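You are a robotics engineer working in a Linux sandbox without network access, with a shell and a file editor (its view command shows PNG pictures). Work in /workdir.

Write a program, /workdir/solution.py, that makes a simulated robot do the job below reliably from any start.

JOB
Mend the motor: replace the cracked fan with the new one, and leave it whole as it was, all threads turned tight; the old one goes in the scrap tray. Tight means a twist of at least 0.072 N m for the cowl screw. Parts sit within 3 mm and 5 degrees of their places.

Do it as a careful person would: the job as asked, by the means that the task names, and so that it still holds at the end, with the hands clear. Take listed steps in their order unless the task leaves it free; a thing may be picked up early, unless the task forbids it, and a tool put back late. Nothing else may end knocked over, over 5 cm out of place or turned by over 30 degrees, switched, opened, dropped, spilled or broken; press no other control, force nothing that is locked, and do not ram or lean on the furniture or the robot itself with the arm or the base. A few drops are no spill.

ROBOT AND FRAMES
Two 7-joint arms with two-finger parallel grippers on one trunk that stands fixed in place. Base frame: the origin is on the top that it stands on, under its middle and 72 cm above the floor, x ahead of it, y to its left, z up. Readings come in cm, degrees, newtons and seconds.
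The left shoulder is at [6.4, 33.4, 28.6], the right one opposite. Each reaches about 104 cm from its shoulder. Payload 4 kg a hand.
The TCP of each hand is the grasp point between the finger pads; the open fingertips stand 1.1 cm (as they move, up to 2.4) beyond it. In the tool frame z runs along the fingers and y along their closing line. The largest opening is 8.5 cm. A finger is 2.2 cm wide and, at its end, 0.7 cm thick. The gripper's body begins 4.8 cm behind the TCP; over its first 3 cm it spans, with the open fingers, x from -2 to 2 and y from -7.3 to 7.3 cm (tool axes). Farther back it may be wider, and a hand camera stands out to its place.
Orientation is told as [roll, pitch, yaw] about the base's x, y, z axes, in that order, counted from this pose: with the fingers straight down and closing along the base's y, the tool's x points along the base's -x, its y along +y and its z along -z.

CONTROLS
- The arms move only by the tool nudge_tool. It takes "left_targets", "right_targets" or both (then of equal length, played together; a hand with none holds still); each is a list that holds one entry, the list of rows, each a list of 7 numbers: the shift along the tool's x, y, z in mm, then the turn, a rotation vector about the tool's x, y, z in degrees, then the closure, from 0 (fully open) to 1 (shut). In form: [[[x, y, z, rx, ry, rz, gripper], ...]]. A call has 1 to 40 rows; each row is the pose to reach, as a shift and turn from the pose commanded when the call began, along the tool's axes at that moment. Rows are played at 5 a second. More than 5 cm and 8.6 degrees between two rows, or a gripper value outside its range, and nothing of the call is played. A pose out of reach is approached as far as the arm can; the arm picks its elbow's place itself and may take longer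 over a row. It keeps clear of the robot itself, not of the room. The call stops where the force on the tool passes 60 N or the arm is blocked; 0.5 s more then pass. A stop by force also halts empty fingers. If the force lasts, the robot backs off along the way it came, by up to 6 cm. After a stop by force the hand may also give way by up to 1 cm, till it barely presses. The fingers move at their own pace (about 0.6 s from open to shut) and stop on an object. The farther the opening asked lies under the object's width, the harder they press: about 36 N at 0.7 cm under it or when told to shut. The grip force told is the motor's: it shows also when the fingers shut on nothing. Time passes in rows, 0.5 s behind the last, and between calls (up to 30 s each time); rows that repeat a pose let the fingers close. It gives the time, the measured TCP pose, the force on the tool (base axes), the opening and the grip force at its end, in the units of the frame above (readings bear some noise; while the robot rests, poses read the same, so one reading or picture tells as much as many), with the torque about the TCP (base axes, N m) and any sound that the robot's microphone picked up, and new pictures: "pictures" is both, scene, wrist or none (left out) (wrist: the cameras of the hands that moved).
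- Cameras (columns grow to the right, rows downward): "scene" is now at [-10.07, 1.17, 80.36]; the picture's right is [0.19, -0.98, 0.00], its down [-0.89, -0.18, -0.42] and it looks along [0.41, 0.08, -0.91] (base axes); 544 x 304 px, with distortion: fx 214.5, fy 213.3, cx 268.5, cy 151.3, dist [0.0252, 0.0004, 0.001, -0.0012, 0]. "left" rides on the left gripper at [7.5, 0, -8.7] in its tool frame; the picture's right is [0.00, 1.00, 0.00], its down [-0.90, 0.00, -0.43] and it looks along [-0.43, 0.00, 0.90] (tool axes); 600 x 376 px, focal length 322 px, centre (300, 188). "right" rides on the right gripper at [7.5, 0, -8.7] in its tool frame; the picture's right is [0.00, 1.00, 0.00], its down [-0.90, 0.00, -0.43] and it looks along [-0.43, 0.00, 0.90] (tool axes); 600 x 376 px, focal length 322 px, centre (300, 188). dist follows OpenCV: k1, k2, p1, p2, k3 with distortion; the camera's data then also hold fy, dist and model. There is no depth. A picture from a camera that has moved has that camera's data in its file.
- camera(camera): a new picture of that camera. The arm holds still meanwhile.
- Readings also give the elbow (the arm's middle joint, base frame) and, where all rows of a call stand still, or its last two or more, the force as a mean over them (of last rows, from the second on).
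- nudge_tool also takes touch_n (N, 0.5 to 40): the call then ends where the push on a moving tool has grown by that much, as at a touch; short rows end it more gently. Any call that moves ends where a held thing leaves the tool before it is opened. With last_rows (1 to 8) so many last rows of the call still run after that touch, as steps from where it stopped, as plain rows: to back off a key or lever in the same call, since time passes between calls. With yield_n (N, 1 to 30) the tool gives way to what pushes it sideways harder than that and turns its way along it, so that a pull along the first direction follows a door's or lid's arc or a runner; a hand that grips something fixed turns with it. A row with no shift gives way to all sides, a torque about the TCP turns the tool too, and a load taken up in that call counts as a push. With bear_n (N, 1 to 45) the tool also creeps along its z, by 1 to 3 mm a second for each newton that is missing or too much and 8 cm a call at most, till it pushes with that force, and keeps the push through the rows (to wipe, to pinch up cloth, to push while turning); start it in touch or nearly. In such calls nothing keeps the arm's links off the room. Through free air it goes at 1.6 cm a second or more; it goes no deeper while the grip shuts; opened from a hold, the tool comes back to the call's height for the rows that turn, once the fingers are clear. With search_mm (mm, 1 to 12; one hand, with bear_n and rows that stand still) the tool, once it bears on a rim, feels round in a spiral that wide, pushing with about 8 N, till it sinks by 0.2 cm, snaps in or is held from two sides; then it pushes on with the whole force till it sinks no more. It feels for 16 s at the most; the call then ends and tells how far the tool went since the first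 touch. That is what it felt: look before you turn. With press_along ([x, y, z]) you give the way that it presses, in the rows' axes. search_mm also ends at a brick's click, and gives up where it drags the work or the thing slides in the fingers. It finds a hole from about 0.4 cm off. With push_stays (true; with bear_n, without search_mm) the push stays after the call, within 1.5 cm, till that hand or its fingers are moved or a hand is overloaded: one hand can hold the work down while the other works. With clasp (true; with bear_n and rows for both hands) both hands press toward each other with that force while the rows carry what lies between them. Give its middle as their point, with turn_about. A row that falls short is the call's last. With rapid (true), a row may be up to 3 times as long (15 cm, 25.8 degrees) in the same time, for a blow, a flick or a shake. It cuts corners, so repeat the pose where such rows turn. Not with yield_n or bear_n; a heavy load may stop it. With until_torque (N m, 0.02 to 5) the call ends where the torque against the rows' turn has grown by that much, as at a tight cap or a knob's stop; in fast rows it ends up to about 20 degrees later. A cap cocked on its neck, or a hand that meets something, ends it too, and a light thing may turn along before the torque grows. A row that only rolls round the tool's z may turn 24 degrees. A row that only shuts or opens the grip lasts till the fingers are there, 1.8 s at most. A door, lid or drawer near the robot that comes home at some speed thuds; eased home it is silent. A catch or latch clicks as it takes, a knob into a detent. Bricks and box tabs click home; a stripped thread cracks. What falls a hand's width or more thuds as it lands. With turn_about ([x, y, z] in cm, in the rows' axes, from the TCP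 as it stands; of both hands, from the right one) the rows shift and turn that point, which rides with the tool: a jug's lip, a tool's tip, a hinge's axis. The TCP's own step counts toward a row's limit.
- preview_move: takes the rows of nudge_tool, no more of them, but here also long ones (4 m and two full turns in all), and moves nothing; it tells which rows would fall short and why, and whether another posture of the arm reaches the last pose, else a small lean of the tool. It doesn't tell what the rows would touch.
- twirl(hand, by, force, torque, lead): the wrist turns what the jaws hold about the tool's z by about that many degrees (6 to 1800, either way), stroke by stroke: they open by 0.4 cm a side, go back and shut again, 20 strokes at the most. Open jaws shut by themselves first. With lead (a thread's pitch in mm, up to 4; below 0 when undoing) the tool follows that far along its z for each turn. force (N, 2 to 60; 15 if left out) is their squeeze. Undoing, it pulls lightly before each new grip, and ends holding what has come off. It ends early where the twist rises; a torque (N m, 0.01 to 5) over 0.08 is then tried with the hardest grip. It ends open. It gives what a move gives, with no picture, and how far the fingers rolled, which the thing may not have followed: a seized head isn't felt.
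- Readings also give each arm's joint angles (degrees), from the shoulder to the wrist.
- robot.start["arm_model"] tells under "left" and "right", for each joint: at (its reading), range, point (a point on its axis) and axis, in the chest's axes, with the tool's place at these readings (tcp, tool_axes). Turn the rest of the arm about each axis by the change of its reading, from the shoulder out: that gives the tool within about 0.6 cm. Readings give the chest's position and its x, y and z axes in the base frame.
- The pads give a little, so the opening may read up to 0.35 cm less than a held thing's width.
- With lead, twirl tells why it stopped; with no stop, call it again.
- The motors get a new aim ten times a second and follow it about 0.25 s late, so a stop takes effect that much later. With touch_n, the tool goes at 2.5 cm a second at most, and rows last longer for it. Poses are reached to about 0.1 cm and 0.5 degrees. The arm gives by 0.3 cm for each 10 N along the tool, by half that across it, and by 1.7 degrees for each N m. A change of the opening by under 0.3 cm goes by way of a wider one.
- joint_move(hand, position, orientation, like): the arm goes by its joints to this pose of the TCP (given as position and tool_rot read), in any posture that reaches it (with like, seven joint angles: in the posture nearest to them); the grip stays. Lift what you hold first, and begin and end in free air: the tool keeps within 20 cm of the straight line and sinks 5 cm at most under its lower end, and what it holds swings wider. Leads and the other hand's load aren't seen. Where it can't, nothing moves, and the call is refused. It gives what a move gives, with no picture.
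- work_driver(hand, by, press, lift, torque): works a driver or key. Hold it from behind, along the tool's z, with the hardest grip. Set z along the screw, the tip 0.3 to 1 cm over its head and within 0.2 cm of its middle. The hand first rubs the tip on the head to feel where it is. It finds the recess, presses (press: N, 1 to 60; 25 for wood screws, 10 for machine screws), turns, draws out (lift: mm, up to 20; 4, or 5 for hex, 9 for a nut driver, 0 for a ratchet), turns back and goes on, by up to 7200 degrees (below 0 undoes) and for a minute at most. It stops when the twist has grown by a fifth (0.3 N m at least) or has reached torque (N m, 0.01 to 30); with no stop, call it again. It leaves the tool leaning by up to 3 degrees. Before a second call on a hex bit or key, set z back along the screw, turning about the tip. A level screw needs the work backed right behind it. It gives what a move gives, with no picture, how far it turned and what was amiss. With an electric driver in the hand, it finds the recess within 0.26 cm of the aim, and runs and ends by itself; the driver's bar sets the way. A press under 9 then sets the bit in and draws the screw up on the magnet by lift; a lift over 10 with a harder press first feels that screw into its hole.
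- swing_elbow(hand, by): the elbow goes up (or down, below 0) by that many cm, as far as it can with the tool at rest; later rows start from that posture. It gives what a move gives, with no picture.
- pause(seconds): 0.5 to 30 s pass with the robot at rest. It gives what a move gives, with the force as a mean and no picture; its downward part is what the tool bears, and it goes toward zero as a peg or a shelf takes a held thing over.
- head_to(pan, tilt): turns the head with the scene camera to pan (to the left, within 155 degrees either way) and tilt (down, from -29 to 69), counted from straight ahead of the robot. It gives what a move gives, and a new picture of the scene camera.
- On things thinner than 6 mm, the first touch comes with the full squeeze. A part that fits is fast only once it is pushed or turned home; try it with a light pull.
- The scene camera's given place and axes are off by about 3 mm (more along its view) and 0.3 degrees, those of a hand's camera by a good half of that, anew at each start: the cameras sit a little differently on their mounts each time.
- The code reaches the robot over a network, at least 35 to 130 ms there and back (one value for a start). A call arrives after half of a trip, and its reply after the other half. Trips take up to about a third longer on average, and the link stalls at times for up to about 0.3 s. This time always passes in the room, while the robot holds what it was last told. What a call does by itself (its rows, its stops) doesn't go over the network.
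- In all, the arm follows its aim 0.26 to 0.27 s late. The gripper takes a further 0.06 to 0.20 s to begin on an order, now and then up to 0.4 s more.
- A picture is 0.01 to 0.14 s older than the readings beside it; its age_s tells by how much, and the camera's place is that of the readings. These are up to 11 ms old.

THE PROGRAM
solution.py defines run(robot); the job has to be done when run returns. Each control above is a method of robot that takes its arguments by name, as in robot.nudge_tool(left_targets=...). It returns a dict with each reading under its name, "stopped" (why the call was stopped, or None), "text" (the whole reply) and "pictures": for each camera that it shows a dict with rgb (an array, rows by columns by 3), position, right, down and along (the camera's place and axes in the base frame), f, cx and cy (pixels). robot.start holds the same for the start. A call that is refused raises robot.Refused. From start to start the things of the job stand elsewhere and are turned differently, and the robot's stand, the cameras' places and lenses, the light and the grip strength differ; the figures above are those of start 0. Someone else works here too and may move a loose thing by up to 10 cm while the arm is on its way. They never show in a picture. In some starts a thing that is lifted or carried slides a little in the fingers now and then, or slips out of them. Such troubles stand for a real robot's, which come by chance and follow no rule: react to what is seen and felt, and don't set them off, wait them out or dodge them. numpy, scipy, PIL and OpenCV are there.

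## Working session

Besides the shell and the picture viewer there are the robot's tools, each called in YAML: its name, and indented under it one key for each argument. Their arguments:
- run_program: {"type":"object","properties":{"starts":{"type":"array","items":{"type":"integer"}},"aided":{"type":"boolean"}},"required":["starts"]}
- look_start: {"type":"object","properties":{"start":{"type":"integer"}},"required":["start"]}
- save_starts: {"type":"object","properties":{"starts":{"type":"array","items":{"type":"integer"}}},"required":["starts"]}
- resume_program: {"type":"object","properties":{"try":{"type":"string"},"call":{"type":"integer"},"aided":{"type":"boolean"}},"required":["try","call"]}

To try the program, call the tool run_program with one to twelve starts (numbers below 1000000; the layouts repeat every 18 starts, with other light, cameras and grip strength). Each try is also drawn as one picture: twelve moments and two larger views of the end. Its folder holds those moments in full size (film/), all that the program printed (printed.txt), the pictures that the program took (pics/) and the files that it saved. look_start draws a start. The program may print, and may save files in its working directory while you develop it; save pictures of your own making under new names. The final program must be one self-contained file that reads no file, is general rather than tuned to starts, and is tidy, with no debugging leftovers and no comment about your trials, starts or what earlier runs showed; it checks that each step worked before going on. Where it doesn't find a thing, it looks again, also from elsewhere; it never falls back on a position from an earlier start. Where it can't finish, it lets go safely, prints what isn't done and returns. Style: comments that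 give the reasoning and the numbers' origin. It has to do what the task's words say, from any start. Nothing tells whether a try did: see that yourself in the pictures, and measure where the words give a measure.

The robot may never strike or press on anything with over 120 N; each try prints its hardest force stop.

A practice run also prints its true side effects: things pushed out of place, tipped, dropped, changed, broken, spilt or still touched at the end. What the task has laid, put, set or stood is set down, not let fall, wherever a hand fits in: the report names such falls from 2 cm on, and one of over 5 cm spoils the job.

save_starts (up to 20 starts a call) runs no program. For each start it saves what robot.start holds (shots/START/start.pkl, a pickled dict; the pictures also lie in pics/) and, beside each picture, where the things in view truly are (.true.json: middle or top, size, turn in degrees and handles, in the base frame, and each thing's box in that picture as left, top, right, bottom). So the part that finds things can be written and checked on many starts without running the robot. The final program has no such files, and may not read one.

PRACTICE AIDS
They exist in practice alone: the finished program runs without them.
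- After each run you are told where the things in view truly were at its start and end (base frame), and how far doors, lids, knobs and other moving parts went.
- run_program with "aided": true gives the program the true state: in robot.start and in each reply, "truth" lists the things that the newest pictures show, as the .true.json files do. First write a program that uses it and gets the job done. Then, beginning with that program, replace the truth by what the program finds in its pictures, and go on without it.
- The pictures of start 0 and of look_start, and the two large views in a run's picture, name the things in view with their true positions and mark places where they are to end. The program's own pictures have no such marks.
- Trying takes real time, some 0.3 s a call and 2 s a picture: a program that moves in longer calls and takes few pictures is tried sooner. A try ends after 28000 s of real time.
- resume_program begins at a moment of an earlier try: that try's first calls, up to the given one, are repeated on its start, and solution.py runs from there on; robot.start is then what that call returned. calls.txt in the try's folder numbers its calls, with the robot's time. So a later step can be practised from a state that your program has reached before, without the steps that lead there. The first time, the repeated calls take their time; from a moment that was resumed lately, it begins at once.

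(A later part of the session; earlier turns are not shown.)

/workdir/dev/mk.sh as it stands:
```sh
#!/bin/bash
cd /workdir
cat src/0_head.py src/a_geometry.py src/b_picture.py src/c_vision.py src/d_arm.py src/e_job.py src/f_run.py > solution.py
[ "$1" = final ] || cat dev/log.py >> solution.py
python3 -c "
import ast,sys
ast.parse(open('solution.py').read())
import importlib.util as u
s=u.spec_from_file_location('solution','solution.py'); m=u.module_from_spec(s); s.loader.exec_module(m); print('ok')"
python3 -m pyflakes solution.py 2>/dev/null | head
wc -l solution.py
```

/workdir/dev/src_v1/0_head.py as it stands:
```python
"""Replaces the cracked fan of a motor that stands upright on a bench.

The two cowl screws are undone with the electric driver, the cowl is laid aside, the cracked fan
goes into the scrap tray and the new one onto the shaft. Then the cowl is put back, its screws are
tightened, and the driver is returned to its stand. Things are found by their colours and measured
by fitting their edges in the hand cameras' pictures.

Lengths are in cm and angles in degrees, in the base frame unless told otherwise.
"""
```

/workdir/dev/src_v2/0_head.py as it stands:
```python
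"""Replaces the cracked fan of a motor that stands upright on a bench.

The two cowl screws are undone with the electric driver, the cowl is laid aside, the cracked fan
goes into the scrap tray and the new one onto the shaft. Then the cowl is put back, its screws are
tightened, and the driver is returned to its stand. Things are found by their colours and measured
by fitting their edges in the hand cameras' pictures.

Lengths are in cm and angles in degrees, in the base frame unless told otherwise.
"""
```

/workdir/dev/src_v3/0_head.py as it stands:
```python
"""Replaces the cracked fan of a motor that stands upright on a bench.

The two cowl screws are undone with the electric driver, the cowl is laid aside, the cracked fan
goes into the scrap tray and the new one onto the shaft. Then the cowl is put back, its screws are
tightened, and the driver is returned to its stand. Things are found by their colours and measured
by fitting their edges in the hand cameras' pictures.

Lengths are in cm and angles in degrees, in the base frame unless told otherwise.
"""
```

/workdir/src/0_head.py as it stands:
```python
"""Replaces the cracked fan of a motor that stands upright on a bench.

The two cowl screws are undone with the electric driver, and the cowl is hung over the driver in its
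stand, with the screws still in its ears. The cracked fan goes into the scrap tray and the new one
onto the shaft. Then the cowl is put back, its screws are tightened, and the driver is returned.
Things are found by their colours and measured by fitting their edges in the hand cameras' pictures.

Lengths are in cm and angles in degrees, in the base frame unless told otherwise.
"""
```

```bash
cd /workdir; sed -n 400,770p src/e_job.py
```

```text
            arm.rise(above - short(), 0.5)
            self.check_grip(arm)
        raise Trouble(f"the {kind.name} doesn't go home")

    def free_spot(self, arm):
        """A bare place near the motor where the arm is at ease, with room for the cowl (6.8 cm
        from its middle to its ears' ends) and for the hand over it."""
        bench = self.bench
        heights = bench.heights()
        room, tall = bench.room(~bench.bare | (heights > 0)), bench.room(heights > 10)
        reach = apart(bench.cells, arm.shoulder)
        score = 5 * np.minimum(room, 8.5) + 1.5 * np.minimum(tall, 11) - 0.3 * apart(bench.cells, self.motor.p)
        score -= 20 * np.maximum(7.3 - room, 0)
        score -= 0.3 * np.maximum(np.abs(arm.bearing(bench.cells)) - 100, 0)
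        score -= 3 * (np.maximum(25 - reach, 0) + np.maximum(reach - 62, 0))
        score -= 3 * np.maximum(19 - apart(bench.cells, self.trunk), 0)
        score -= 3 * np.maximum(22 - apart(bench.cells, self.other(arm).shoulder), 0)
        return bench.cells[np.unravel_index(score.argmax(), score.shape)]

    def lose(self, arm, kind, place):
        """The load has left the fingers over place. It has to be looked for, and may lie anyhow."""
        arm.open_to(kind.opening)
        self.lost = kind.upright
        self.dropped.add(self.lost)
        self.note(self.lost, standing(place * [1, 1, 0], 0))

    def turn_over(self, fan, pose):
        """One hand takes an upturned fan by its rim, and the other takes it from there by its hub
        and sets it down. The hands meet high over the bench, level and pointing at each other,
        where both wrists are about 30 cm from their shoulders and clear of the wall."""
        upturned = UPTURNED[fan]
        self.note(upturned, pose)
        self.dropped.add(upturned)
        giver = self.hand_for(pose.p + UP * upturned.grip_height, fine=False)
        taker = self.other(giver)
        self.take(giver, upturned)
        middle = np.array([30.0, -15.0 * self.to_wall(pose.p)[1], 45.0])
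        side = np.sign(giver.shoulder[1])
        waiting = {giver: hanging(middle + [0, 16 * side, 0], 0), taker: hanging(middle - [0, 16 * side, 0], 0)}
        for arm, place in waiting.items():
            arm.travel(place)
        try:
            giver.move(hanging(middle + [0, 2 * side, 0], 0, [-90 * side, 0, 0]), stride=3.0)
            self.check_grip(giver)
            offered = giver.pose @ giver.grip @ Pose(UP * fan.height, rotation([180, 0, 0]))
            grasp = max((offered @ hanging(UP * fan.grip_height, heading) for heading in range(0, 360, 18)),
                        key=lambda hand: hand.R[0, 0])      # with the camera away from the trunk
            taker.closure = 1 - fan.opening / WIDEST
            taker.move(grasp @ Pose([0, 0, -4]))
            taker.settle(grasp @ Pose([0, 0, -3]))
            taker.feel(grasp.p - taker.pose.p, 4.0, 0.5)
            if abs(taker.shut() - fan.width) > 0.4:
                raise Trouble(f"the {fan.name} can't be handed over")
            giver.open_to(WIDEST)
            taker.load, taker.grip = fan, taker.pose.inverse() @ offered
        finally:
            for arm in (giver, taker):
                if not arm.load:
                    arm.open_to(WIDEST)
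            for arm in sorted(waiting, key=lambda arm: bool(arm.load)):
                arm.move(arm.pose @ Pose([0, 0, -4]), waiting[arm], stride=3.0)
        self.check_grip(taker)
        self.put_aside(taker)
        self.dropped.discard(fan)


# ------------------------------------------------------------------------------------- the job

class Job(Workplace):
    """The screws are only undone till they are free. They stay in the cowl's ears and travel with
    it, so they can't get lost and are back over their holes when the cowl is."""

    def __init__(self, robot):
        super().__init__(robot)
        self.stand = None       # the driver's pose in its stand
        self.loose = set()      # the sides (1 and -1 along the ears) whose screws are undone

    def survey(self):
        self.pictures = [Picture(self.robot.start['pictures']['scene'])]
        self.bench.add(self.pictures[0])
        self.pictures += self.look_round()[:2]
        self.locate(MOTOR)
        for side in (1, -1):    # the terminal box is on one of these sides
            self.bench.things[f'box {side}'] = (self.motor([0, 7 * side, 0]), 5.0, 13.0)
        driver = max((spot for picture in self.pictures for spot in spots([picture], DRIVER.looks, self.motor.p, 60)),
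                     key=lambda spot: spot[0], default=(0, self.motor.p))[1]
        self.calibrate(self.hand_for(self.motor.p + UP * 17, driver + UP * 19))
        # Nothing is taken apart before all that is needed has been seen.
        calibration_views = self.pictures[-6:]
        for kind in (DRIVER, NEW_FAN, TRAY):
            views = sorted(calibration_views, key=lambda picture: -max(
                [score for score, _ in spots([picture], kind.looks, self.motor.p, 60)], default=0))
            pose = next(filter(None, (kind.find(picture, self.motor.p, 60) for picture in views)), None)
            if pose:
                self.note(kind, pose)
            else:
                self.locate(kind)
        for kind in (COWL, OLD_FAN):
            self.note(kind, self.motor.shifted(UP * kind.seat))

    # The driver.

    def take_driver(self):
        screws = self.motor([[SCREW_OUT, 0, 32], [-SCREW_OUT, 0, 32]])
        arm = self.hand_for(self.where[DRIVER]([0, 0, DRIVER.grip_height]), *screws)
        picture = self.take(arm, DRIVER)
        driver = self.where[DRIVER]
        # It goes back turned as it was at first. Under the cowl it may have turned a little.
        heading = either_way((self.stand or driver).heading, driver.heading)
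        self.find_stand(picture, driver([0, 0, STAND_TOP - DRIVER.foot]), heading)
        return arm, picture

    def find_stand(self, picture, near, heading):
        """The stand's hole leaves the bit only 0.15 cm of play, so it is measured whenever the
        bit hangs over it."""
        hole, share = STAND_HOLE.place(picture, [Pose(near * [1, 1, 0])], 25, (1, 1, 0, 0, 0, 0))
        self.stand = standing((hole.p if share > 0.7 else near * [1, 1, 0]) + UP * DRIVER.foot, heading)
        self.bench.things['stand'] = (self.stand.p, 6.2, STAND_TOP)

    def stow_driver(self, arm):
        # From 10 cm up the bit doesn't hide the hole.
        self.find_stand(self.bring(arm, self.stand, 10.0), self.stand.p, self.stand.heading)
        self.insert(arm, self.stand, STAND_TOP + 0.2)
        seen = DRIVER.find(self.look(arm), self.stand.p, 2)
        if not seen:
            raise Trouble("the driver doesn't stand in its stand")
        self.note(DRIVER, seen)

    def set_way(self, arm, picture, inward):
        """The hand that holds the driver can't reach its bar, and the other hand has no room
        there. So the bar's end is pushed against the end of a lug, which is as high as the bar
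        when the bit's tip is 1.8 cm over the bench."""
        for _ in range(5):
            seen = way_bar(picture, arm.pose @ arm.grip)
            if not seen:
                arm.rise(4.0)       # for another background
                picture = self.check_grip(arm)
                continue
            drives_in, end = seen
            if drives_in == inward:
                return
            # The bar sticks out to 3.2 cm from the axis and has 1 cm to go; it starts 0.8 cm off.
            outward = [side * self.motor.R[:, 0] for side in (1, -1)]
            starts = [standing(self.motor.p + out * (LUG_END + 4.0) + UP * 1.8, angle_of(-out * end) - 90)
                      for out in outward]
            choice = self.discomfort(arm, [start @ arm.grip.inverse() for start in starts]).argmin()
            self.bring(arm, starts[choice], 1.5)
            self.aim(arm, starts[choice], 0.0)
            arm.feel(-outward[choice] * 1.9, 9.0)
            arm.move(starts[choice].shifted(UP * 0.5) @ arm.grip.inverse())
            picture = self.check_grip(arm)
        raise Trouble("the driver's way bar doesn't go over")

    def tip_height(self, arm):
        return arm.pose(arm.grip.p)[2]

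    def onto_screw(self, arm, side, top):
        """Sets the bit into the screw's recess with a push too light to start the driver. The
        bit finds the recess from 0.26 cm off."""
        pose = self.holding(arm, self.motor([side * SCREW_OUT, 0, top]), self.motor.heading + np.arange(0, 360, 30))
        self.bring(arm, pose, 3.6)
        self.aim(arm, pose, 0.6)
        arm.bear(6.0, 5)

    def off_screw(self, arm):
        arm.bear(1.0, 3)
        arm.rise(1.0, 0.25)
        arm.rise(4.0)

    def undo(self, arm, side):
        """A push of 12 N runs the driver. The screw rises by 0.4 cm and then turns on the spot."""
        start = None
        for _ in range(3):
            self.onto_screw(arm, side, SCREW_TOP)
            arm.bear(12.0, 3)
            start = min(start or np.inf, self.tip_height(arm))
            arm.bear(12.0, 30)
            height = self.tip_height(arm)
            self.off_screw(arm)
            if height > min(start + 0.25, SCREW_TOP + 0.3):
                return self.loose.add(side)
        raise Trouble("a cowl screw doesn't come undone")

    def tighten(self, arm, side):
        """Runs the screw in till the twist is 0.15 N m, twice the 0.072 asked, and stops before
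        the bit cams out. Only rows that turn are watched for a twist, so they roll a little.
        A second run, which has to stop at once, and the head's height prove that it is tight.
        Returns False if there is no screw."""
        for _ in range(3):
            self.onto_screw(arm, side, SCREW_TOP + 0.5)
            # A loose screw stands 0.4 cm proud. In an empty hole the running bit would jam.
            if side in self.loose and self.tip_height(arm) < SCREW_TOP + 0.15:
                self.off_screw(arm)
                return False
            self.loose.discard(side)
            stops = [arm.bear(12.0, rows, 0.2, until_torque=0.15)['stopped'] for rows in (40, 20)]
            tight = 'torque' in (stops[1] or '') and -0.5 < self.tip_height(arm) - SCREW_TOP < 0.15
            self.off_screw(arm)
            if tight:
                return True
        raise Trouble("a cowl screw doesn't get tight")

    # The steps. Each can be begun anew after a slip.

    def loosen_screws(self):
        arm, picture = self.take_driver()
        self.set_way(arm, picture, inward=False)
        for side in (1, -1):
            self.undo(arm, side)
        self.stow_driver(arm)

    def remove_cowl(self):
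        arm = self.hand_for(self.where[COWL]([0, 0, COWL.grip_height]), self.peg + UP * COWL.grip_height)
        try:
            picture = self.take(arm, COWL)
        except Stuck:
            self.loosen_screws()
            picture = self.take(arm, COWL)
        self.right_screws(arm, picture)
        self.hang_up(arm)

    def hang_up(self, arm):
        """On the bench the cowl would push its screws up out of the ears, and they might topple.
        Over the top of the standing driver it hangs like a hat, with the screws free. A push of
        4 N would start the driver, so the last rows are very short."""
        pose = self.holding(arm, self.peg, range(0, 360, 15))
        self.bring(arm, pose, COWL_DEPTH + 1.4)
        self.aim(arm, pose, COWL_DEPTH + 1.4)
        if arm.feel(-UP * (COWL_DEPTH + 1.0), 3.0, 0.4) or not arm.feel(-UP * 0.8, 1.0, 0.04):
            arm.rise(6.0, 2.0)      # the driver's top isn't where it was seen
            return self.put_aside(arm)
        self.release(arm, arm.pose @ arm.grip)
        if not self.sight(COWL, self.look(arm), self.peg, 3):
            self.dropped.add(COWL)
            self.locate(COWL, arm)

    def scrap_old_fan(self):
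        above = TRAY_HEIGHT + 1.5
        for _ in range(3):
            arm = self.hand_for(self.where[OLD_FAN]([0, 0, 4]), self.where[TRAY].p + UP * 4, fine=False)
            self.take(arm, OLD_FAN)
            for _ in range(3):
                pose, picture = self.over(arm, self.where[TRAY].p * [1, 1, 0] + UP * TRAY_FLOOR, above)
                # The tray may have been moved meanwhile. Its walls leave the fan 2.4 cm of play.
                _, share = TRAY.shape.place(picture, [self.where[TRAY]], 12, TRAY.give)
                if share > 0.4 and self.set_down(arm, pose, above):
                    break
                self.locate(TRAY, arm)
            else:
                raise Trouble("the cracked fan doesn't go into the tray")
            if any(score > 0.3 for score, _ in spots([self.look(arm)], FAN_IN_TRAY, self.where[OLD_FAN].p, 4)):
                return
        raise Trouble("the cracked fan isn't seen in the tray")

    def right_screws(self, arm, picture):
        """If the cowl has stood on the bench, a screw may have toppled and jammed in its ear.
        Rocking the lifted cowl lets it slide back in."""
        for _ in range(3):
            if screws_stand(picture, arm.pose @ arm.grip, hanging_free=True):
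                return
            level = arm.pose
            arm.move(*[level @ Pose(R=rotation(12 * direction(a))) for a in range(0, 360, 90)], level)
            picture = self.check_grip(arm)

    def start_screws(self, arm, picture, seat):
        """Lowers the cowl till its hanging screws stand in their threads, and then home. They find
        the threads only from within 0.2 cm. They may hang that far off in the ears, and a long move
        may end that far off too. So the screws are aimed, not the cowl, and anew after each short
        step while they touch down, 0.65 cm before the cowl."""
        goal = seat.shifted(-screws_offset(picture, arm.pose @ arm.grip))
        above = arm.pose(arm.grip.p)[2] - seat.p[2]
        self.aim(arm, goal, above)
        if above < 1.5 or not arm.feel(-UP * (above - 1.2), 4.0, 0.3):
            for step in (0.95, 0.8, 0.65, 0.5):
                above = min(above, step)
                self.aim(arm, goal, above, within=0.04)
        self.insert(arm, seat, above)

    def fetch(self, kind, above):
        """Brings a part to so many cm over its seat, either way round. Returns the arm, the seat
        and a picture."""
        arm = self.hand_for(self.motor.p + UP * 17, self.where[kind]([0, 0, kind.grip_height]))
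        picture = self.take(arm, kind)
        if kind is COWL:
            self.right_screws(arm, picture)
        seat = self.holding(arm, self.motor.p + UP * kind.seat, self.motor.heading + np.array([0, 180]))
        return arm, seat, self.bring(arm, seat, above)

    def fit_new_fan(self):
        # The fan has more play on its shaft than the job allows, so its turn is checked closely.
        for turn in (2.5, 2.5, 3.5, 4.5):
            arm, seat, _ = self.fetch(NEW_FAN, 2.7)     # 0.5 cm over the shaft's end
            self.insert(arm, seat, 2.7)
            seen = self.sight(NEW_FAN, self.look(arm), seat.p, 8)
            if seen and is_home(seen, seat, turn):
                return
            self.note(NEW_FAN, seen or seat)
        raise Trouble("the new fan doesn't sit right")

    def ease_cowl(self):
        """A screw that has missed its thread leans, and hangs straight again once the cowl is lifted
        a little. The other may have caught already, so the pull is gentle. Returns as fetch does."""
        arm = self.hand_for(self.motor.p + UP * 17)
        self.grip(arm, COWL)
        arm.feel(UP * 1.3, 5.0, 0.1)
        seat = standing(self.motor.p + UP * COWL.seat, either_way(self.motor.heading, self.where[COWL].heading))
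        return arm, seat, self.check_grip(arm)

    def refit_cowl(self):
        for attempt in range(5):
            cowl = self.motor.shifted(UP * COWL.seat).inverse() @ self.where[COWL]
            if np.linalg.norm(cowl.p) < 1.0 and cowl.tilt < 10:
                arm, seat, picture = self.ease_cowl()
            else:
                arm, seat, picture = self.fetch(COWL, 3.8)      # the screws' tips pass over the fan's hub
            self.start_screws(arm, picture, seat)
            picture = self.look(arm)
            seen = self.sight(COWL, picture, seat.p, 8)
            self.note(COWL, seen or seat)
            # If the screws look wrong time and again, tightening them will tell.
            if seen and is_home(seen, seat) and (screws_stand(picture, seen, hanging_free=False) or attempt >= 3):
                return
        raise Trouble("the cowl doesn't sit right")

    def tighten_screws(self):
        arm, picture = self.take_driver()
        self.set_way(arm, picture, inward=True)
        there = [self.tighten(arm, side) for side in (1, -1)]
        self.set_way(arm, self.check_grip(arm), inward=False)      # as it was found
        self.stow_driver(arm)
        if not all(there):
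            raise Trouble('a cowl screw is missing')
        seen = self.sight(COWL, self.look_down(arm, self.motor.p, 28.0), self.motor.p, 5)
        if not (seen and is_home(seen, self.motor.shifted(UP * COWL.seat))):
            raise Trouble("the cowl doesn't sit right")

    def persist(self, step):
        """Begins a step anew after each slip, and once after any other trouble."""
        second_chance = True
        for attempt in range(7):
            try:
                if attempt:
                    self.let_go()
                if self.lost:
                    self.locate(self.lost)
                    self.lost = None
                return step()
            except Slipped as slip:
                print(f'Starting over, as {slip}.')
                self.lose(slip.arm, slip.kind, slip.place)
            except (Trouble, self.robot.Refused) as trouble:
                if not second_chance:
                    raise
                print(f'Trying again, as {trouble}.')
                second_chance = False
        raise Trouble('the part keeps slipping out of the fingers')

    def let_go(self):
        """Puts away what a hand still holds, and draws the hands up. Failing that, the load is
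        let go where it touches down."""
        for arm in self.arms:
            try:
                if arm.load:
                    arm.follow([arm.pose.shifted(UP * 5)], 1.0)
                    (self.stow_driver if arm.load is DRIVER else self.put_aside)(arm)
            except (Trouble, self.robot.Refused):
                if arm.load:
                    arm.feel(-UP * (arm.pose(arm.grip.p)[2] + 0.5), 4.0, 0.5)
                    self.lose(arm, arm.load, arm.pose(arm.grip.p))
            arm.follow([arm.pose.shifted(UP * np.clip(35 - arm.pose.p[2], 0, 12))], 2.0)
```

```bash
cd /workdir; cp -r src dev/src_v6; dev/mk.sh final; awk 'length>120{print FILENAME": "FNR": "length}' solution.py; grep -nE "open\(|pickle|truth|print\(|import " solution.py; grep -niE "trial|start [0-9]|earlier run|debug|TODO" solution.py
```

```text
ok
1681 solution.py
10:from contextlib import suppress
12:import cv2
13:import numpy as np
14:from scipy.ndimage import maximum_filter1d
15:from scipy.optimize import least_squares
16:from scipy.spatial.transform import Rotation
1640:                print(f'Starting over, as {slip}.')
1645:                print(f'Trying again, as {trouble}.')
1677:            print(f'Stopped: {trouble}. Not done:', '; '.join(name for name, _ in steps[number:]))
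1681:    print('The motor is mended, and the cracked fan is in the scrap tray.')
```

run_program:
  starts: [102,103,104,105,106,107,109,110,111,112,113,114]

```text
start 102: the program ran to its end; ended at 433 s after 252 calls; force stops 0; side effects: none; picture: runs/058_start102/film.png
truly, at the start (base frame, cm): new fan middle [24.0, -4.7, 1.1], turned 85.0 degrees; fan cowl middle [16.3, 9.2, 14.7], turned 135.0 degrees; cracked fan middle [16.3, 9.2, 14.0], turned 135.0 degrees; scrap tray top [33.1, -20.5, 0.4], turned 22.0 degrees; scrap tray middle [33.1, -20.5, 2.0], turned 112.0 degrees
truly, at the end (base frame, cm): new fan middle [16.3, 9.1, 14.0], turned 135.0 degrees; fan cowl middle [16.2, 9.2, 14.7], turned 135.0 degrees; cowl screw middle [20.4, 5.1, 12.5], turned 110.0 degrees; cracked fan middle [32.9, -20.3, 1.5], turned 135.0 degrees; scrap tray top [33.1, -20.5, 0.4], turned 22.0 degrees; electric cross screwdriver middle [-7.9, 23.2, 15.9], turned 135.0 degrees; yellow cowls bin middle [27.6, -67.2, 4.5], turned 137.0 degrees; scrap tray middle [33.1, -20.5, 2.0], turned 112.0 degrees
truly, parts that move: way bar (green end pushed in: it drives in; red: o slides from -5 (shut) to 5 (open) mm: -5 at the start, -5 to 5 on the way, -5 at the end; electric cross screwdriver shaft turns from 0 (shut) to 360 (open) degrees: -0 at the start, -0 to 8155.4 on the way, 3379 at the end
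The motor is mended, and the cracked fan is in the scrap tray.

start 103: the program ran to its end; ended at 387 s after 218 calls; force stops 0; side effects: none; picture: runs/058_start103/film.png
truly, at the start (base frame, cm): new fan middle [40.3, -8.1, 1.1], turned -81.0 degrees; fan cowl middle [23.3, 2.1, 14.7], turned 135.0 degrees; cowl screw middle [27.4, -2.0, 12.5], turned 135.0 degrees; cracked fan middle [23.3, 2.1, 14.0], turned 135.0 degrees; scrap tray top [21.3, -21.1, 0.4], turned 79.0 degrees; scrap tray middle [21.3, -21.1, 2.0], turned 169.0 degrees
truly, at the end (base frame, cm): new fan middle [23.3, 2.2, 14.0], turned -45.0 degrees; fan cowl middle [23.3, 2.2, 14.7], turned 135.0 degrees; cowl screw middle [27.4, -2.0, 12.5], turned -158.0 degrees; cracked fan middle [21.2, -20.9, 1.5], turned 120.0 degrees; scrap tray top [21.3, -21.1, 0.4], turned 79.0 degrees; electric cross screwdriver middle [-1.0, 16.3, 15.9], turned 135.0 degrees; way bar (green end pushed in: it drives in; red: o middle [-1.2, 15.9, 10.8], slid to -0.5 (shut -0.5, open 0.5); scrap tray middle [21.3, -21.1, 2.0], turned 169.0 degrees
truly, parts that move: electric cross screwdriver shaft turns from 0 (shut) to 360 (open) degrees: -0 at the start, -0 to 8535.6 on the way, 3686.2 at the end; way bar (green end pushed in: it drives in; red: o slides from -5 (shut) to 5 (open) mm: -5 at the start, -5 to 5 on the way, -5 at the end
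The motor is mended, and the cracked fan is in the scrap tray.

start 104: the program ran to its end; ended at 398 s after 228 calls; force stops 0; side effects: none; picture: runs/058_start104/film.png
truly, at the start (base frame, cm): new fan middle [45.3, 63.2, 1.1], turned 22.0 degrees; fan cowl middle [26.2, 44.5, 14.7], turned -135.0 degrees; cowl screw middle [30.3, 48.6, 12.5], turned -135.0 degrees; cracked fan middle [26.2, 44.5, 14.0], turned -135.0 degrees; scrap tray top [59.8, 38.1, 0.4], turned 130.0 degrees; leaflet middle [36.2, 15.2, 13.3], turned -127.0 degrees; electric cross screwdriver middle [12.1, 20.4, 15.9], turned -135.0 degrees
truly, at the end (base frame, cm): new fan middle [26.2, 44.5, 14.0], turned 45.0 degrees; fan cowl middle [26.1, 44.5, 14.7], turned -135.0 degrees; cowl screw middle [30.3, 48.6, 12.5], turned -16.0 degrees; cracked fan middle [59.0, 38.1, 1.5], turned -150.0 degrees; leaflet middle [36.2, 15.2, 13.3], turned -127.0 degrees; electric cross screwdriver middle [12.1, 20.5, 15.9], turned -135.0 degrees; way bar (green end pushed in: it drives in; red: o middle [12.5, 20.2, 10.9], slid to -0.5 (shut -0.5, open 0.5); scrap tray middle [59.8, 38.1, 2.0], turned -140.0 degrees
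truly, parts that move: electric cross screwdriver shaft turns from 0 (shut) to 360 (open) degrees: -0 at the start, -0 to 9030.9 on the way, 4286.5 at the end; way bar (green end pushed in: it drives in; red: o slides from -5 (shut) to 5 (open) mm: -5 at the start, -5 to 5 on the way, -5 at the end
The motor is mended, and the cracked fan is in the scrap tray.

start 105: the program ran to its end; ended at 391 s after 235 calls; force stops 0; side effects: none; picture: runs/058_start105/film.png
truly, at the start (base frame, cm): new fan middle [34.1, 58.6, 1.1], turned 75.0 degrees; fan cowl middle [26.2, 44.5, 14.7], turned -135.0 degrees; cowl screw middle [30.3, 48.6, 12.5], turned -135.0 degrees; cracked fan middle [26.2, 44.5, 14.0], turned -135.0 degrees; scrap tray top [57.7, 56.5, 0.4], turned 106.0 degrees; leaflet middle [39.8, 12.7, 13.3], turned -140.0 degrees; electric cross screwdriver middle [12.1, 20.4, 15.9], turned -135.0 degrees; scrap tray middle [57.7, 56.5, 2.0], turned -164.0 degrees
truly, at the end (base frame, cm): new fan middle [26.1, 44.5, 14.0], turned 45.0 degrees; fan cowl middle [26.2, 44.6, 14.7], turned -135.0 degrees; cowl screw middle [30.3, 48.6, 12.5], turned -97.0 degrees; cracked fan middle [57.6, 56.5, 1.5], turned -135.0 degrees; scrap tray top [57.7, 56.5, 0.4], turned 106.0 degrees; leaflet middle [39.8, 12.7, 13.3], turned -140.0 degrees; electric cross screwdriver middle [12.2, 20.7, 15.9], turned -135.0 degrees; way bar (green end pushed in: it drives in; red: o middle [12.4, 20.3, 10.9], slid to -0.5 (shut -0.5, open 0.5); scrap tray middle [57.7, 56.5, 2.0], turned -164.0 degrees
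truly, parts that move: electric cross screwdriver shaft turns from 0 (shut) to 360 (open) degrees: -0 at the start, -0 to 9000 on the way, 4155 at the end; way bar (green end pushed in: it drives in; red: o slides from -5 (shut) to 5 (open) mm: -5 at the start, -5 to 5 on the way, -5 at the end
The motor is mended, and the cracked fan is in the scrap tray.

start 106: the program ran to its end; ended at 411 s after 234 calls; force stops 0; side effects: none; picture: runs/058_start106/film.png
truly, at the start (base frame, cm): new fan middle [40.1, 55.5, 1.1], turned 122.0 degrees; fan cowl middle [26.2, 44.5, 14.7], turned -135.0 degrees; cowl screw middle [30.3, 48.6, 12.5], turned -135.0 degrees; cracked fan middle [26.2, 44.5, 14.0], turned -135.0 degrees; scrap tray top [58.6, 41.9, 0.4], turned 111.0 degrees; leaflet middle [41.5, 11.5, 13.3], turned -130.0 degrees; electric cross screwdriver middle [12.1, 20.4, 15.9], turned -135.0 degrees
truly, at the end (base frame, cm): new fan middle [26.1, 44.5, 14.0], turned 45.0 degrees; fan cowl middle [26.1, 44.5, 14.7], turned -135.0 degrees; cowl screw middle [30.3, 48.6, 12.5], turned -107.0 degrees; cracked fan middle [58.4, 41.6, 1.5], turned -150.0 degrees; scrap tray top [58.6, 41.9, 0.4], turned 111.0 degrees; electric cross screwdriver middle [12.2, 20.3, 15.9], turned -135.0 degrees; leaflet middle [41.5, 11.5, 13.3], turned -130.0 degrees; way bar (green end pushed in: it drives in; red: o middle [12.5, 20.1, 10.8], slid to -0.5 (shut -0.5, open 0.5); scrap tray middle [58.6, 41.9, 2.0], turned -159.0 degrees
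truly, parts that move: electric cross screwdriver shaft turns from 0 (shut) to 360 (open) degrees: -0 at the start, -0 to 8914.1 on the way, 4175.1 at the end; way bar (green end pushed in: it drives in; red: o slides from -5 (shut) to 5 (open) mm: -5 at the start, -5 to 5 on the way, -5 at the end
The motor is mended, and the cracked fan is in the scrap tray.

start 107: the program ran to its end; ended at 407 s after 236 calls; force stops 0; side effects: none; picture: runs/058_start107/film.png
truly, at the start (base frame, cm): new fan middle [33.4, 59.2, 1.1], turned -62.0 degrees; fan cowl middle [26.2, 44.5, 14.7], turned -135.0 degrees; cracked fan middle [26.2, 44.5, 14.0], turned -135.0 degrees; scrap tray top [59.4, 42.6, 0.4], turned 142.0 degrees; leaflet middle [41.2, 9.3, 13.3], turned -148.0 degrees; electric cross screwdriver middle [12.1, 20.4, 15.9], turned -135.0 degrees; scrap tray middle [59.4, 42.6, 2.0], turned -128.0 degrees
truly, at the end (base frame, cm): new fan middle [26.2, 44.5, 14.0], turned -135.0 degrees; fan cowl middle [26.2, 44.5, 14.7], turned -135.0 degrees; cowl screw middle [30.3, 48.6, 12.5], turned 85.0 degrees; cracked fan middle [58.5, 42.4, 1.5], turned -150.0 degrees; scrap tray top [59.4, 42.6, 0.4], turned 142.0 degrees; leaflet middle [41.2, 9.3, 13.3], turned -148.0 degrees; electric cross screwdriver middle [12.0, 20.3, 15.9], turned -135.0 degrees; way bar (green end pushed in: it drives in; red: o middle [12.3, 20.0, 10.9], slid to -0.5 (shut -0.5, open 0.5); scrap tray middle [59.4, 42.6, 2.0], turned -128.0 degrees
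truly, parts that move: way bar (green end pushed in: it drives in; red: o slides from -5 (shut) to 5 (open) mm: -5 at the start, -5 to 5 on the way, -5 at the end; electric cross screwdriver shaft turns from 0 (shut) to 360 (open) degrees: -0 at the start, -0 to 9016.2 on the way, 4268.7 at the end
The motor is mended, and the cracked fan is in the scrap tray.

start 109: the program ran to its end; ended at 419 s after 247 calls; force stops 0; side effects: none; picture: runs/058_start109/film.png
truly, at the start (base frame, cm): new fan middle [40.1, 57.3, 1.1], turned 104.0 degrees; fan cowl middle [26.2, 44.5, 14.7], turned -135.0 degrees; cracked fan middle [26.2, 44.5, 14.0], turned -135.0 degrees; scrap tray top [60.6, 42.3, 0.4], turned 131.0 degrees; leaflet middle [43.3, 2.2, 13.3], turned -146.0 degrees; electric cross screwdriver middle [12.1, 20.4, 15.9], turned -135.0 degrees; scrap tray middle [60.6, 42.3, 2.0], turned -139.0 degrees
truly, at the end (base frame, cm): new fan middle [26.1, 44.5, 14.0], turned 45.0 degrees; fan cowl middle [26.1, 44.6, 14.7], turned -135.0 degrees; cowl screw middle [30.3, 48.6, 12.5], turned -81.0 degrees; cracked fan middle [60.2, 42.2, 1.5], turned -149.0 degrees; scrap tray top [60.6, 42.3, 0.4], turned 131.0 degrees; leaflet middle [43.3, 2.2, 13.3], turned -146.0 degrees; electric cross screwdriver middle [12.2, 20.8, 15.9], turned -135.0 degrees; scrap tray middle [60.6, 42.3, 2.0], turned -139.0 degrees
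truly, parts that move: electric cross screwdriver shaft turns from 0 (shut) to 360 (open) degrees: -0 at the start, -0 to 8455.1 on the way, 3716.4 at the end; way bar (green end pushed in: it drives in; red: o slides from -5 (shut) to 5 (open) mm: -5 at the start, -5 to 5 on the way, -5 at the end
Starting over, as the new fan slipped out of the fingers.
The motor is mended, and the cracked fan is in the scrap tray.

start 110: the program ran to its end; ended at 405 s after 223 calls; force stops 0; side effects: none; picture: runs/058_start110/film.png
truly, at the start (base frame, cm): new fan middle [29.5, 10.0, 1.1], turned 110.0 degrees; fan cowl middle [44.5, 19.1, 14.7], turned 45.0 degrees; cowl screw middle [40.4, 15.0, 12.5], turned 45.0 degrees; cowl screw middle [48.6, 23.2, 12.5], turned 45.0 degrees; cracked fan middle [44.5, 19.1, 14.0], turned 45.0 degrees; scrap tray top [11.9, 12.6, 0.4], turned -40.0 degrees; electric cross screwdriver middle [58.6, 43.2, 15.9], turned 45.0 degrees; way bar (green end pushed in: it drives in; red: o middle [58.3, 43.5, 10.8], slid to -0.5 (shut -0.5, open 0.5); leaflet middle [30.4, 51.1, 13.3], turned 22.0 degrees; scrap tray middle [11.9, 12.6, 2.0], turned 50.0 degrees
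truly, at the end (base frame, cm): new fan middle [44.5, 19.0, 14.0], turned -135.0 degrees; fan cowl middle [44.5, 19.1, 14.7], turned 45.0 degrees; cowl screw middle [40.4, 15.0, 12.5], turned 44.0 degrees; cowl screw middle [48.6, 23.2, 12.5], turned -122.0 degrees; cracked fan middle [12.0, 12.5, 1.5], turned -3.0 degrees; scrap tray top [11.9, 12.6, 0.4], turned -40.0 degrees; electric cross screwdriver middle [58.6, 43.4, 15.9], turned 45.0 degrees; leaflet middle [30.4, 51.1, 13.3], turned 22.0 degrees; scrap tray middle [11.9, 12.6, 2.0], turned 50.0 degrees
truly, parts that move: way bar (green end pushed in: it drives in; red: o slides from -5 (shut) to 5 (open) mm: -5 at the start, -5 to 5 on the way, -5 at the end; electric cross screwdriver shaft turns from 0 (shut) to 360 (open) degrees: -0 at the start, -0 to 8726.1 on the way, 4017.7 at the end
The motor is mended, and the cracked fan is in the scrap tray.

start 111: the program ran to its end; ended at 390 s after 223 calls; force stops 0; side effects: none; picture: runs/058_start111/film.png
truly, at the start (base frame, cm): new fan middle [41.8, 64.3, 1.1], turned -39.0 degrees; fan cowl middle [26.2, 44.5, 14.7], turned -135.0 degrees; cowl screw middle [30.3, 48.6, 12.5], turned -135.0 degrees; cracked fan middle [26.2, 44.5, 14.0], turned -135.0 degrees; scrap tray top [52.0, 39.0, 0.4], turned 99.0 degrees; leaflet middle [33.5, -0.5, 13.3], turned -132.0 degrees; electric cross screwdriver middle [12.1, 20.4, 15.9], turned -135.0 degrees; scrap tray middle [52.0, 39.0, 2.0], turned -171.0 degrees
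truly, at the end (base frame, cm): new fan middle [26.1, 44.5, 14.0], turned -135.0 degrees; fan cowl middle [26.1, 44.6, 14.7], turned -135.0 degrees; cowl screw middle [30.3, 48.6, 12.5], turned 139.0 degrees; cracked fan middle [51.5, 38.9, 1.5], turned -150.0 degrees; scrap tray top [52.0, 39.0, 0.4], turned 99.0 degrees; leaflet middle [33.5, -0.5, 13.3], turned -132.0 degrees; electric cross screwdriver middle [11.7, 20.5, 15.9], turned -135.0 degrees; way bar (green end pushed in: it drives in; red: o middle [12.2, 20.1, 10.9], slid to -0.5 (shut -0.5, open 0.5); scrap tray middle [52.0, 39.0, 2.0], turned -171.0 degrees
truly, parts that move: electric cross screwdriver shaft turns from 0 (shut) to 360 (open) degrees: -0 at the start, -0 to 8785.3 on the way, 4099.6 at the end; way bar (green end pushed in: it drives in; red: o slides from -5 (shut) to 5 (open) mm: -5 at the start, -5 to 5 on the way, -5 at the end
The motor is mended, and the cracked fan is in the scrap tray.

start 112: the program ran to its end; ended at 534 s after 285 calls; force stops 0; side effects: none; picture: runs/058_start112/film.png
truly, at the start (base frame, cm): new fan middle [42.3, -13.2, 1.1], turned 28.0 degrees; fan cowl middle [23.3, 2.1, 14.7], turned 135.0 degrees; cowl screw middle [27.4, -2.0, 12.5], turned 135.0 degrees; cracked fan middle [23.3, 2.1, 14.0], turned 135.0 degrees; scrap tray top [16.4, -22.9, 0.4], turned 48.0 degrees; scrap tray middle [16.4, -22.9, 2.0], turned 138.0 degrees
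truly, at the end (base frame, cm): new fan middle [23.3, 2.1, 14.0], turned -45.0 degrees; fan cowl middle [23.4, 2.1, 14.7], turned 135.0 degrees; cowl screw middle [27.4, -2.0, 12.5], turned 108.0 degrees; cracked fan middle [16.3, -22.6, 1.5], turned 135.0 degrees; scrap tray top [16.4, -22.9, 0.4], turned 48.0 degrees; electric cross screwdriver middle [-0.6, 16.0, 15.9], turned 135.0 degrees; scrap tray middle [16.4, -22.9, 2.0], turned 138.0 degrees
truly, parts that move: way bar (green end pushed in: it drives in; red: o slides from -5 (shut) to 5 (open) mm: -5 at the start, -5 to 5 on the way, -5 at the end; electric cross screwdriver shaft turns from 0 (shut) to 360 (open) degrees: -0 at the start, -0 to 8881.1 on the way, 4033.1 at the end
Starting over, as the cracked fan slipped out of the fingers.
Starting over, as the cracked fan slipped out of the fingers.
The motor is mended, and the cracked fan is in the scrap tray.

start 113: the program ran to its end; ended at 443 s after 241 calls; force stops 0; side effects: none; picture: runs/058_start113/film.png
truly, at the start (base frame, cm): new fan middle [41.9, 52.1, 1.1], turned -25.0 degrees; fan cowl middle [26.2, 44.5, 14.7], turned -135.0 degrees; cowl screw middle [30.3, 48.6, 12.5], turned -135.0 degrees; cracked fan middle [26.2, 44.5, 14.0], turned -135.0 degrees; scrap tray top [56.0, 42.2, 0.4], turned 162.0 degrees; leaflet middle [42.0, 3.4, 13.3], turned -145.0 degrees; scrap tray middle [56.0, 42.2, 2.0], turned -108.0 degrees; electric cross screwdriver middle [12.1, 20.4, 15.9], turned -135.0 degrees
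truly, at the end (base frame, cm): new fan middle [26.2, 44.6, 14.0], turned 45.0 degrees; fan cowl middle [26.2, 44.6, 14.7], turned -135.0 degrees; cowl screw middle [30.3, 48.6, 12.5], turned 81.0 degrees; cracked fan middle [55.8, 42.3, 1.5], turned -150.0 degrees; scrap tray top [56.0, 42.2, 0.4], turned 162.0 degrees; electric cross screwdriver middle [11.9, 20.4, 15.9], turned -135.0 degrees; leaflet middle [42.0, 3.4, 13.3], turned -145.0 degrees; way bar (green end pushed in: it drives in; red: o middle [12.3, 20.1, 10.9], slid to -0.5 (shut -0.5, open 0.5); scrap tray middle [56.0, 42.2, 2.0], turned -108.0 degrees
truly, parts that move: electric cross screwdriver shaft turns from 0 (shut) to 360 (open) degrees: -0 at the start, -0 to 8767.5 on the way, 4026.6 at the end; way bar (green end pushed in: it drives in; red: o slides from -5 (shut) to 5 (open) mm: -5 at the start, -5 to 5 on the way, -5 at the end
Starting over, as the new fan slipped out of the fingers.
The motor is mended, and the cracked fan is in the scrap tray.

start 114: the program ran to its end; ended at 398 s after 220 calls; force stops 0; side effects: none; picture: runs/058_start114/film.png
truly, at the start (base frame, cm): new fan middle [38.8, 56.8, 1.1], turned -25.0 degrees; fan cowl middle [26.2, 44.5, 14.7], turned -135.0 degrees; cowl screw middle [30.3, 48.6, 12.5], turned -135.0 degrees; cowl screw middle [22.1, 40.4, 12.5], turned -135.0 degrees; cracked fan middle [26.2, 44.5, 14.0], turned -135.0 degrees; scrap tray top [56.7, 45.2, 0.4], turned 148.0 degrees; leaflet middle [38.8, 14.1, 13.3], turned -128.0 degrees; electric cross screwdriver middle [12.1, 20.4, 15.9], turned -135.0 degrees
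truly, at the end (base frame, cm): new fan middle [26.2, 44.5, 14.0], turned 45.0 degrees; fan cowl middle [26.1, 44.6, 14.7], turned -135.0 degrees; cowl screw middle [30.3, 48.6, 12.5], turned 109.0 degrees; cracked fan middle [56.0, 45.0, 1.5], turned -149.0 degrees; scrap tray top [56.7, 45.2, 0.4], turned 148.0 degrees; leaflet middle [38.8, 14.1, 13.3], turned -128.0 degrees; electric cross screwdriver middle [12.1, 20.2, 15.9], turned -135.0 degrees; way bar (green end pushed in: it drives in; red: o middle [12.4, 20.0, 10.8], slid to -0.5 (shut -0.5, open 0.5); scrap tray middle [56.7, 45.2, 2.0], turned -122.0 degrees
truly, parts that move: electric cross screwdriver shaft turns from 0 (shut) to 360 (open) degrees: -0 at the start, -0 to 8128.6 on the way, 3405.6 at the end; way bar (green end pushed in: it drives in; red: o slides from -5 (shut) to 5 (open) mm: -5 at the start, -5 to 5 on the way, -5 at the end
The motor is mended, and the cracked fan is in the scrap tray.
```

View /workdir/runs/058_start112/film.png

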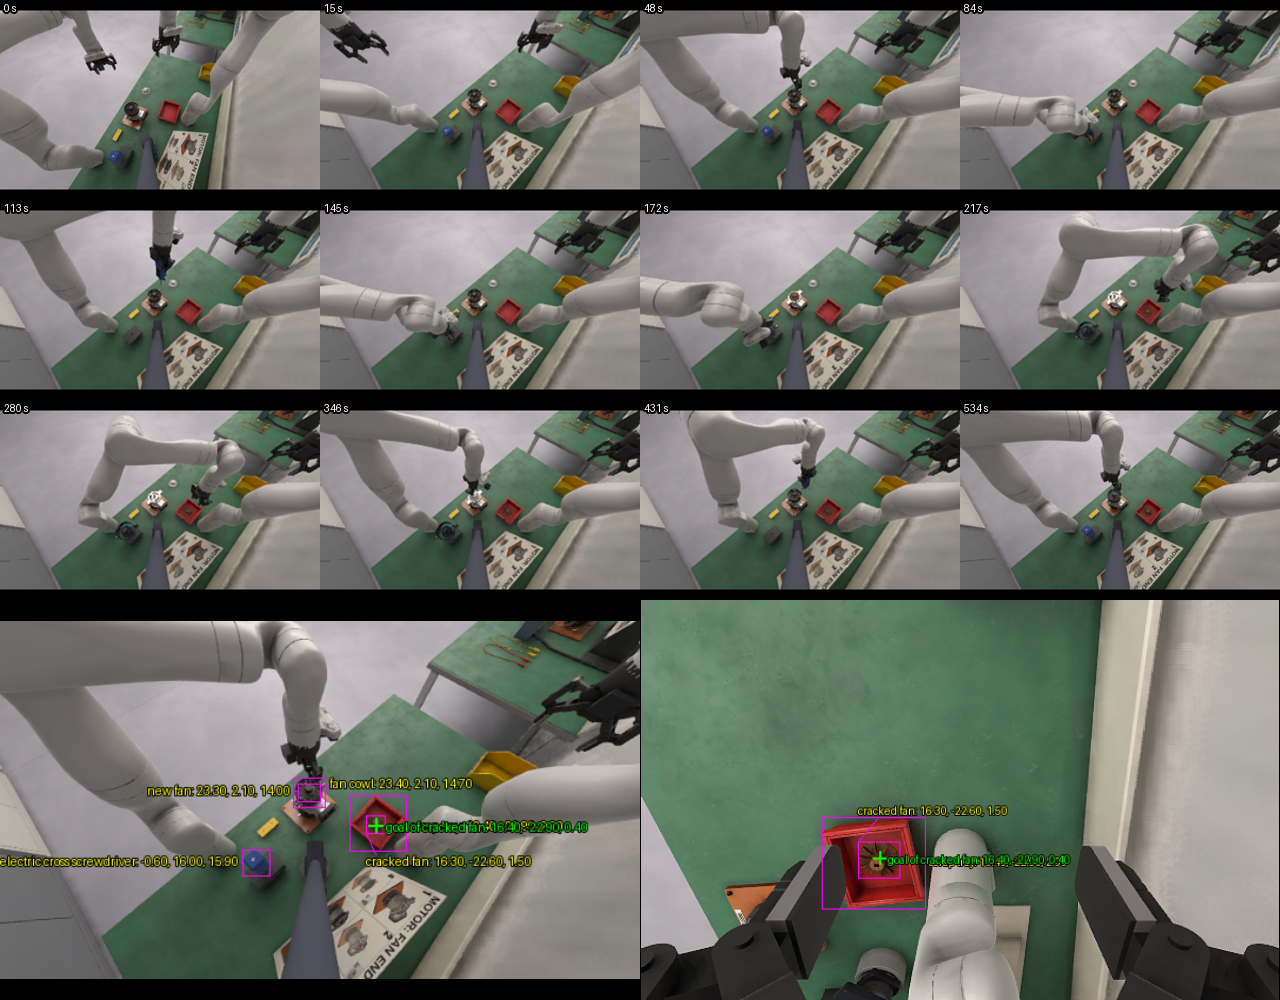

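```bash
cd /workdir; ls runs/058_start112 runs/058_start112/pics | head -30; head -5 runs/058_start112/calls.txt; grep -n -i "torque" runs/058_start112/calls.txt | cut -c1-400
```

```text
runs/058_start112:
calls.txt
film
film.png
pics
printed.txt
solution.py

runs/058_start112/pics:
000_left.json
000_left.png
000_right.json
000_right.png
000_scene.json
000_scene.png
001_scene.json
001_scene.png
002_scene.json
002_scene.png
003_scene.json
003_scene.png
011_right.json
011_right.png
015_left.json
015_left.png
018_left.json
018_left.png
020_left.json
020_left.png
023_left.json
1 2.0 s head_to
2 4.6 s head_to
3 6.4 s head_to
4 10.7 s nudge_tool
5 14.6 s nudge_tool
```

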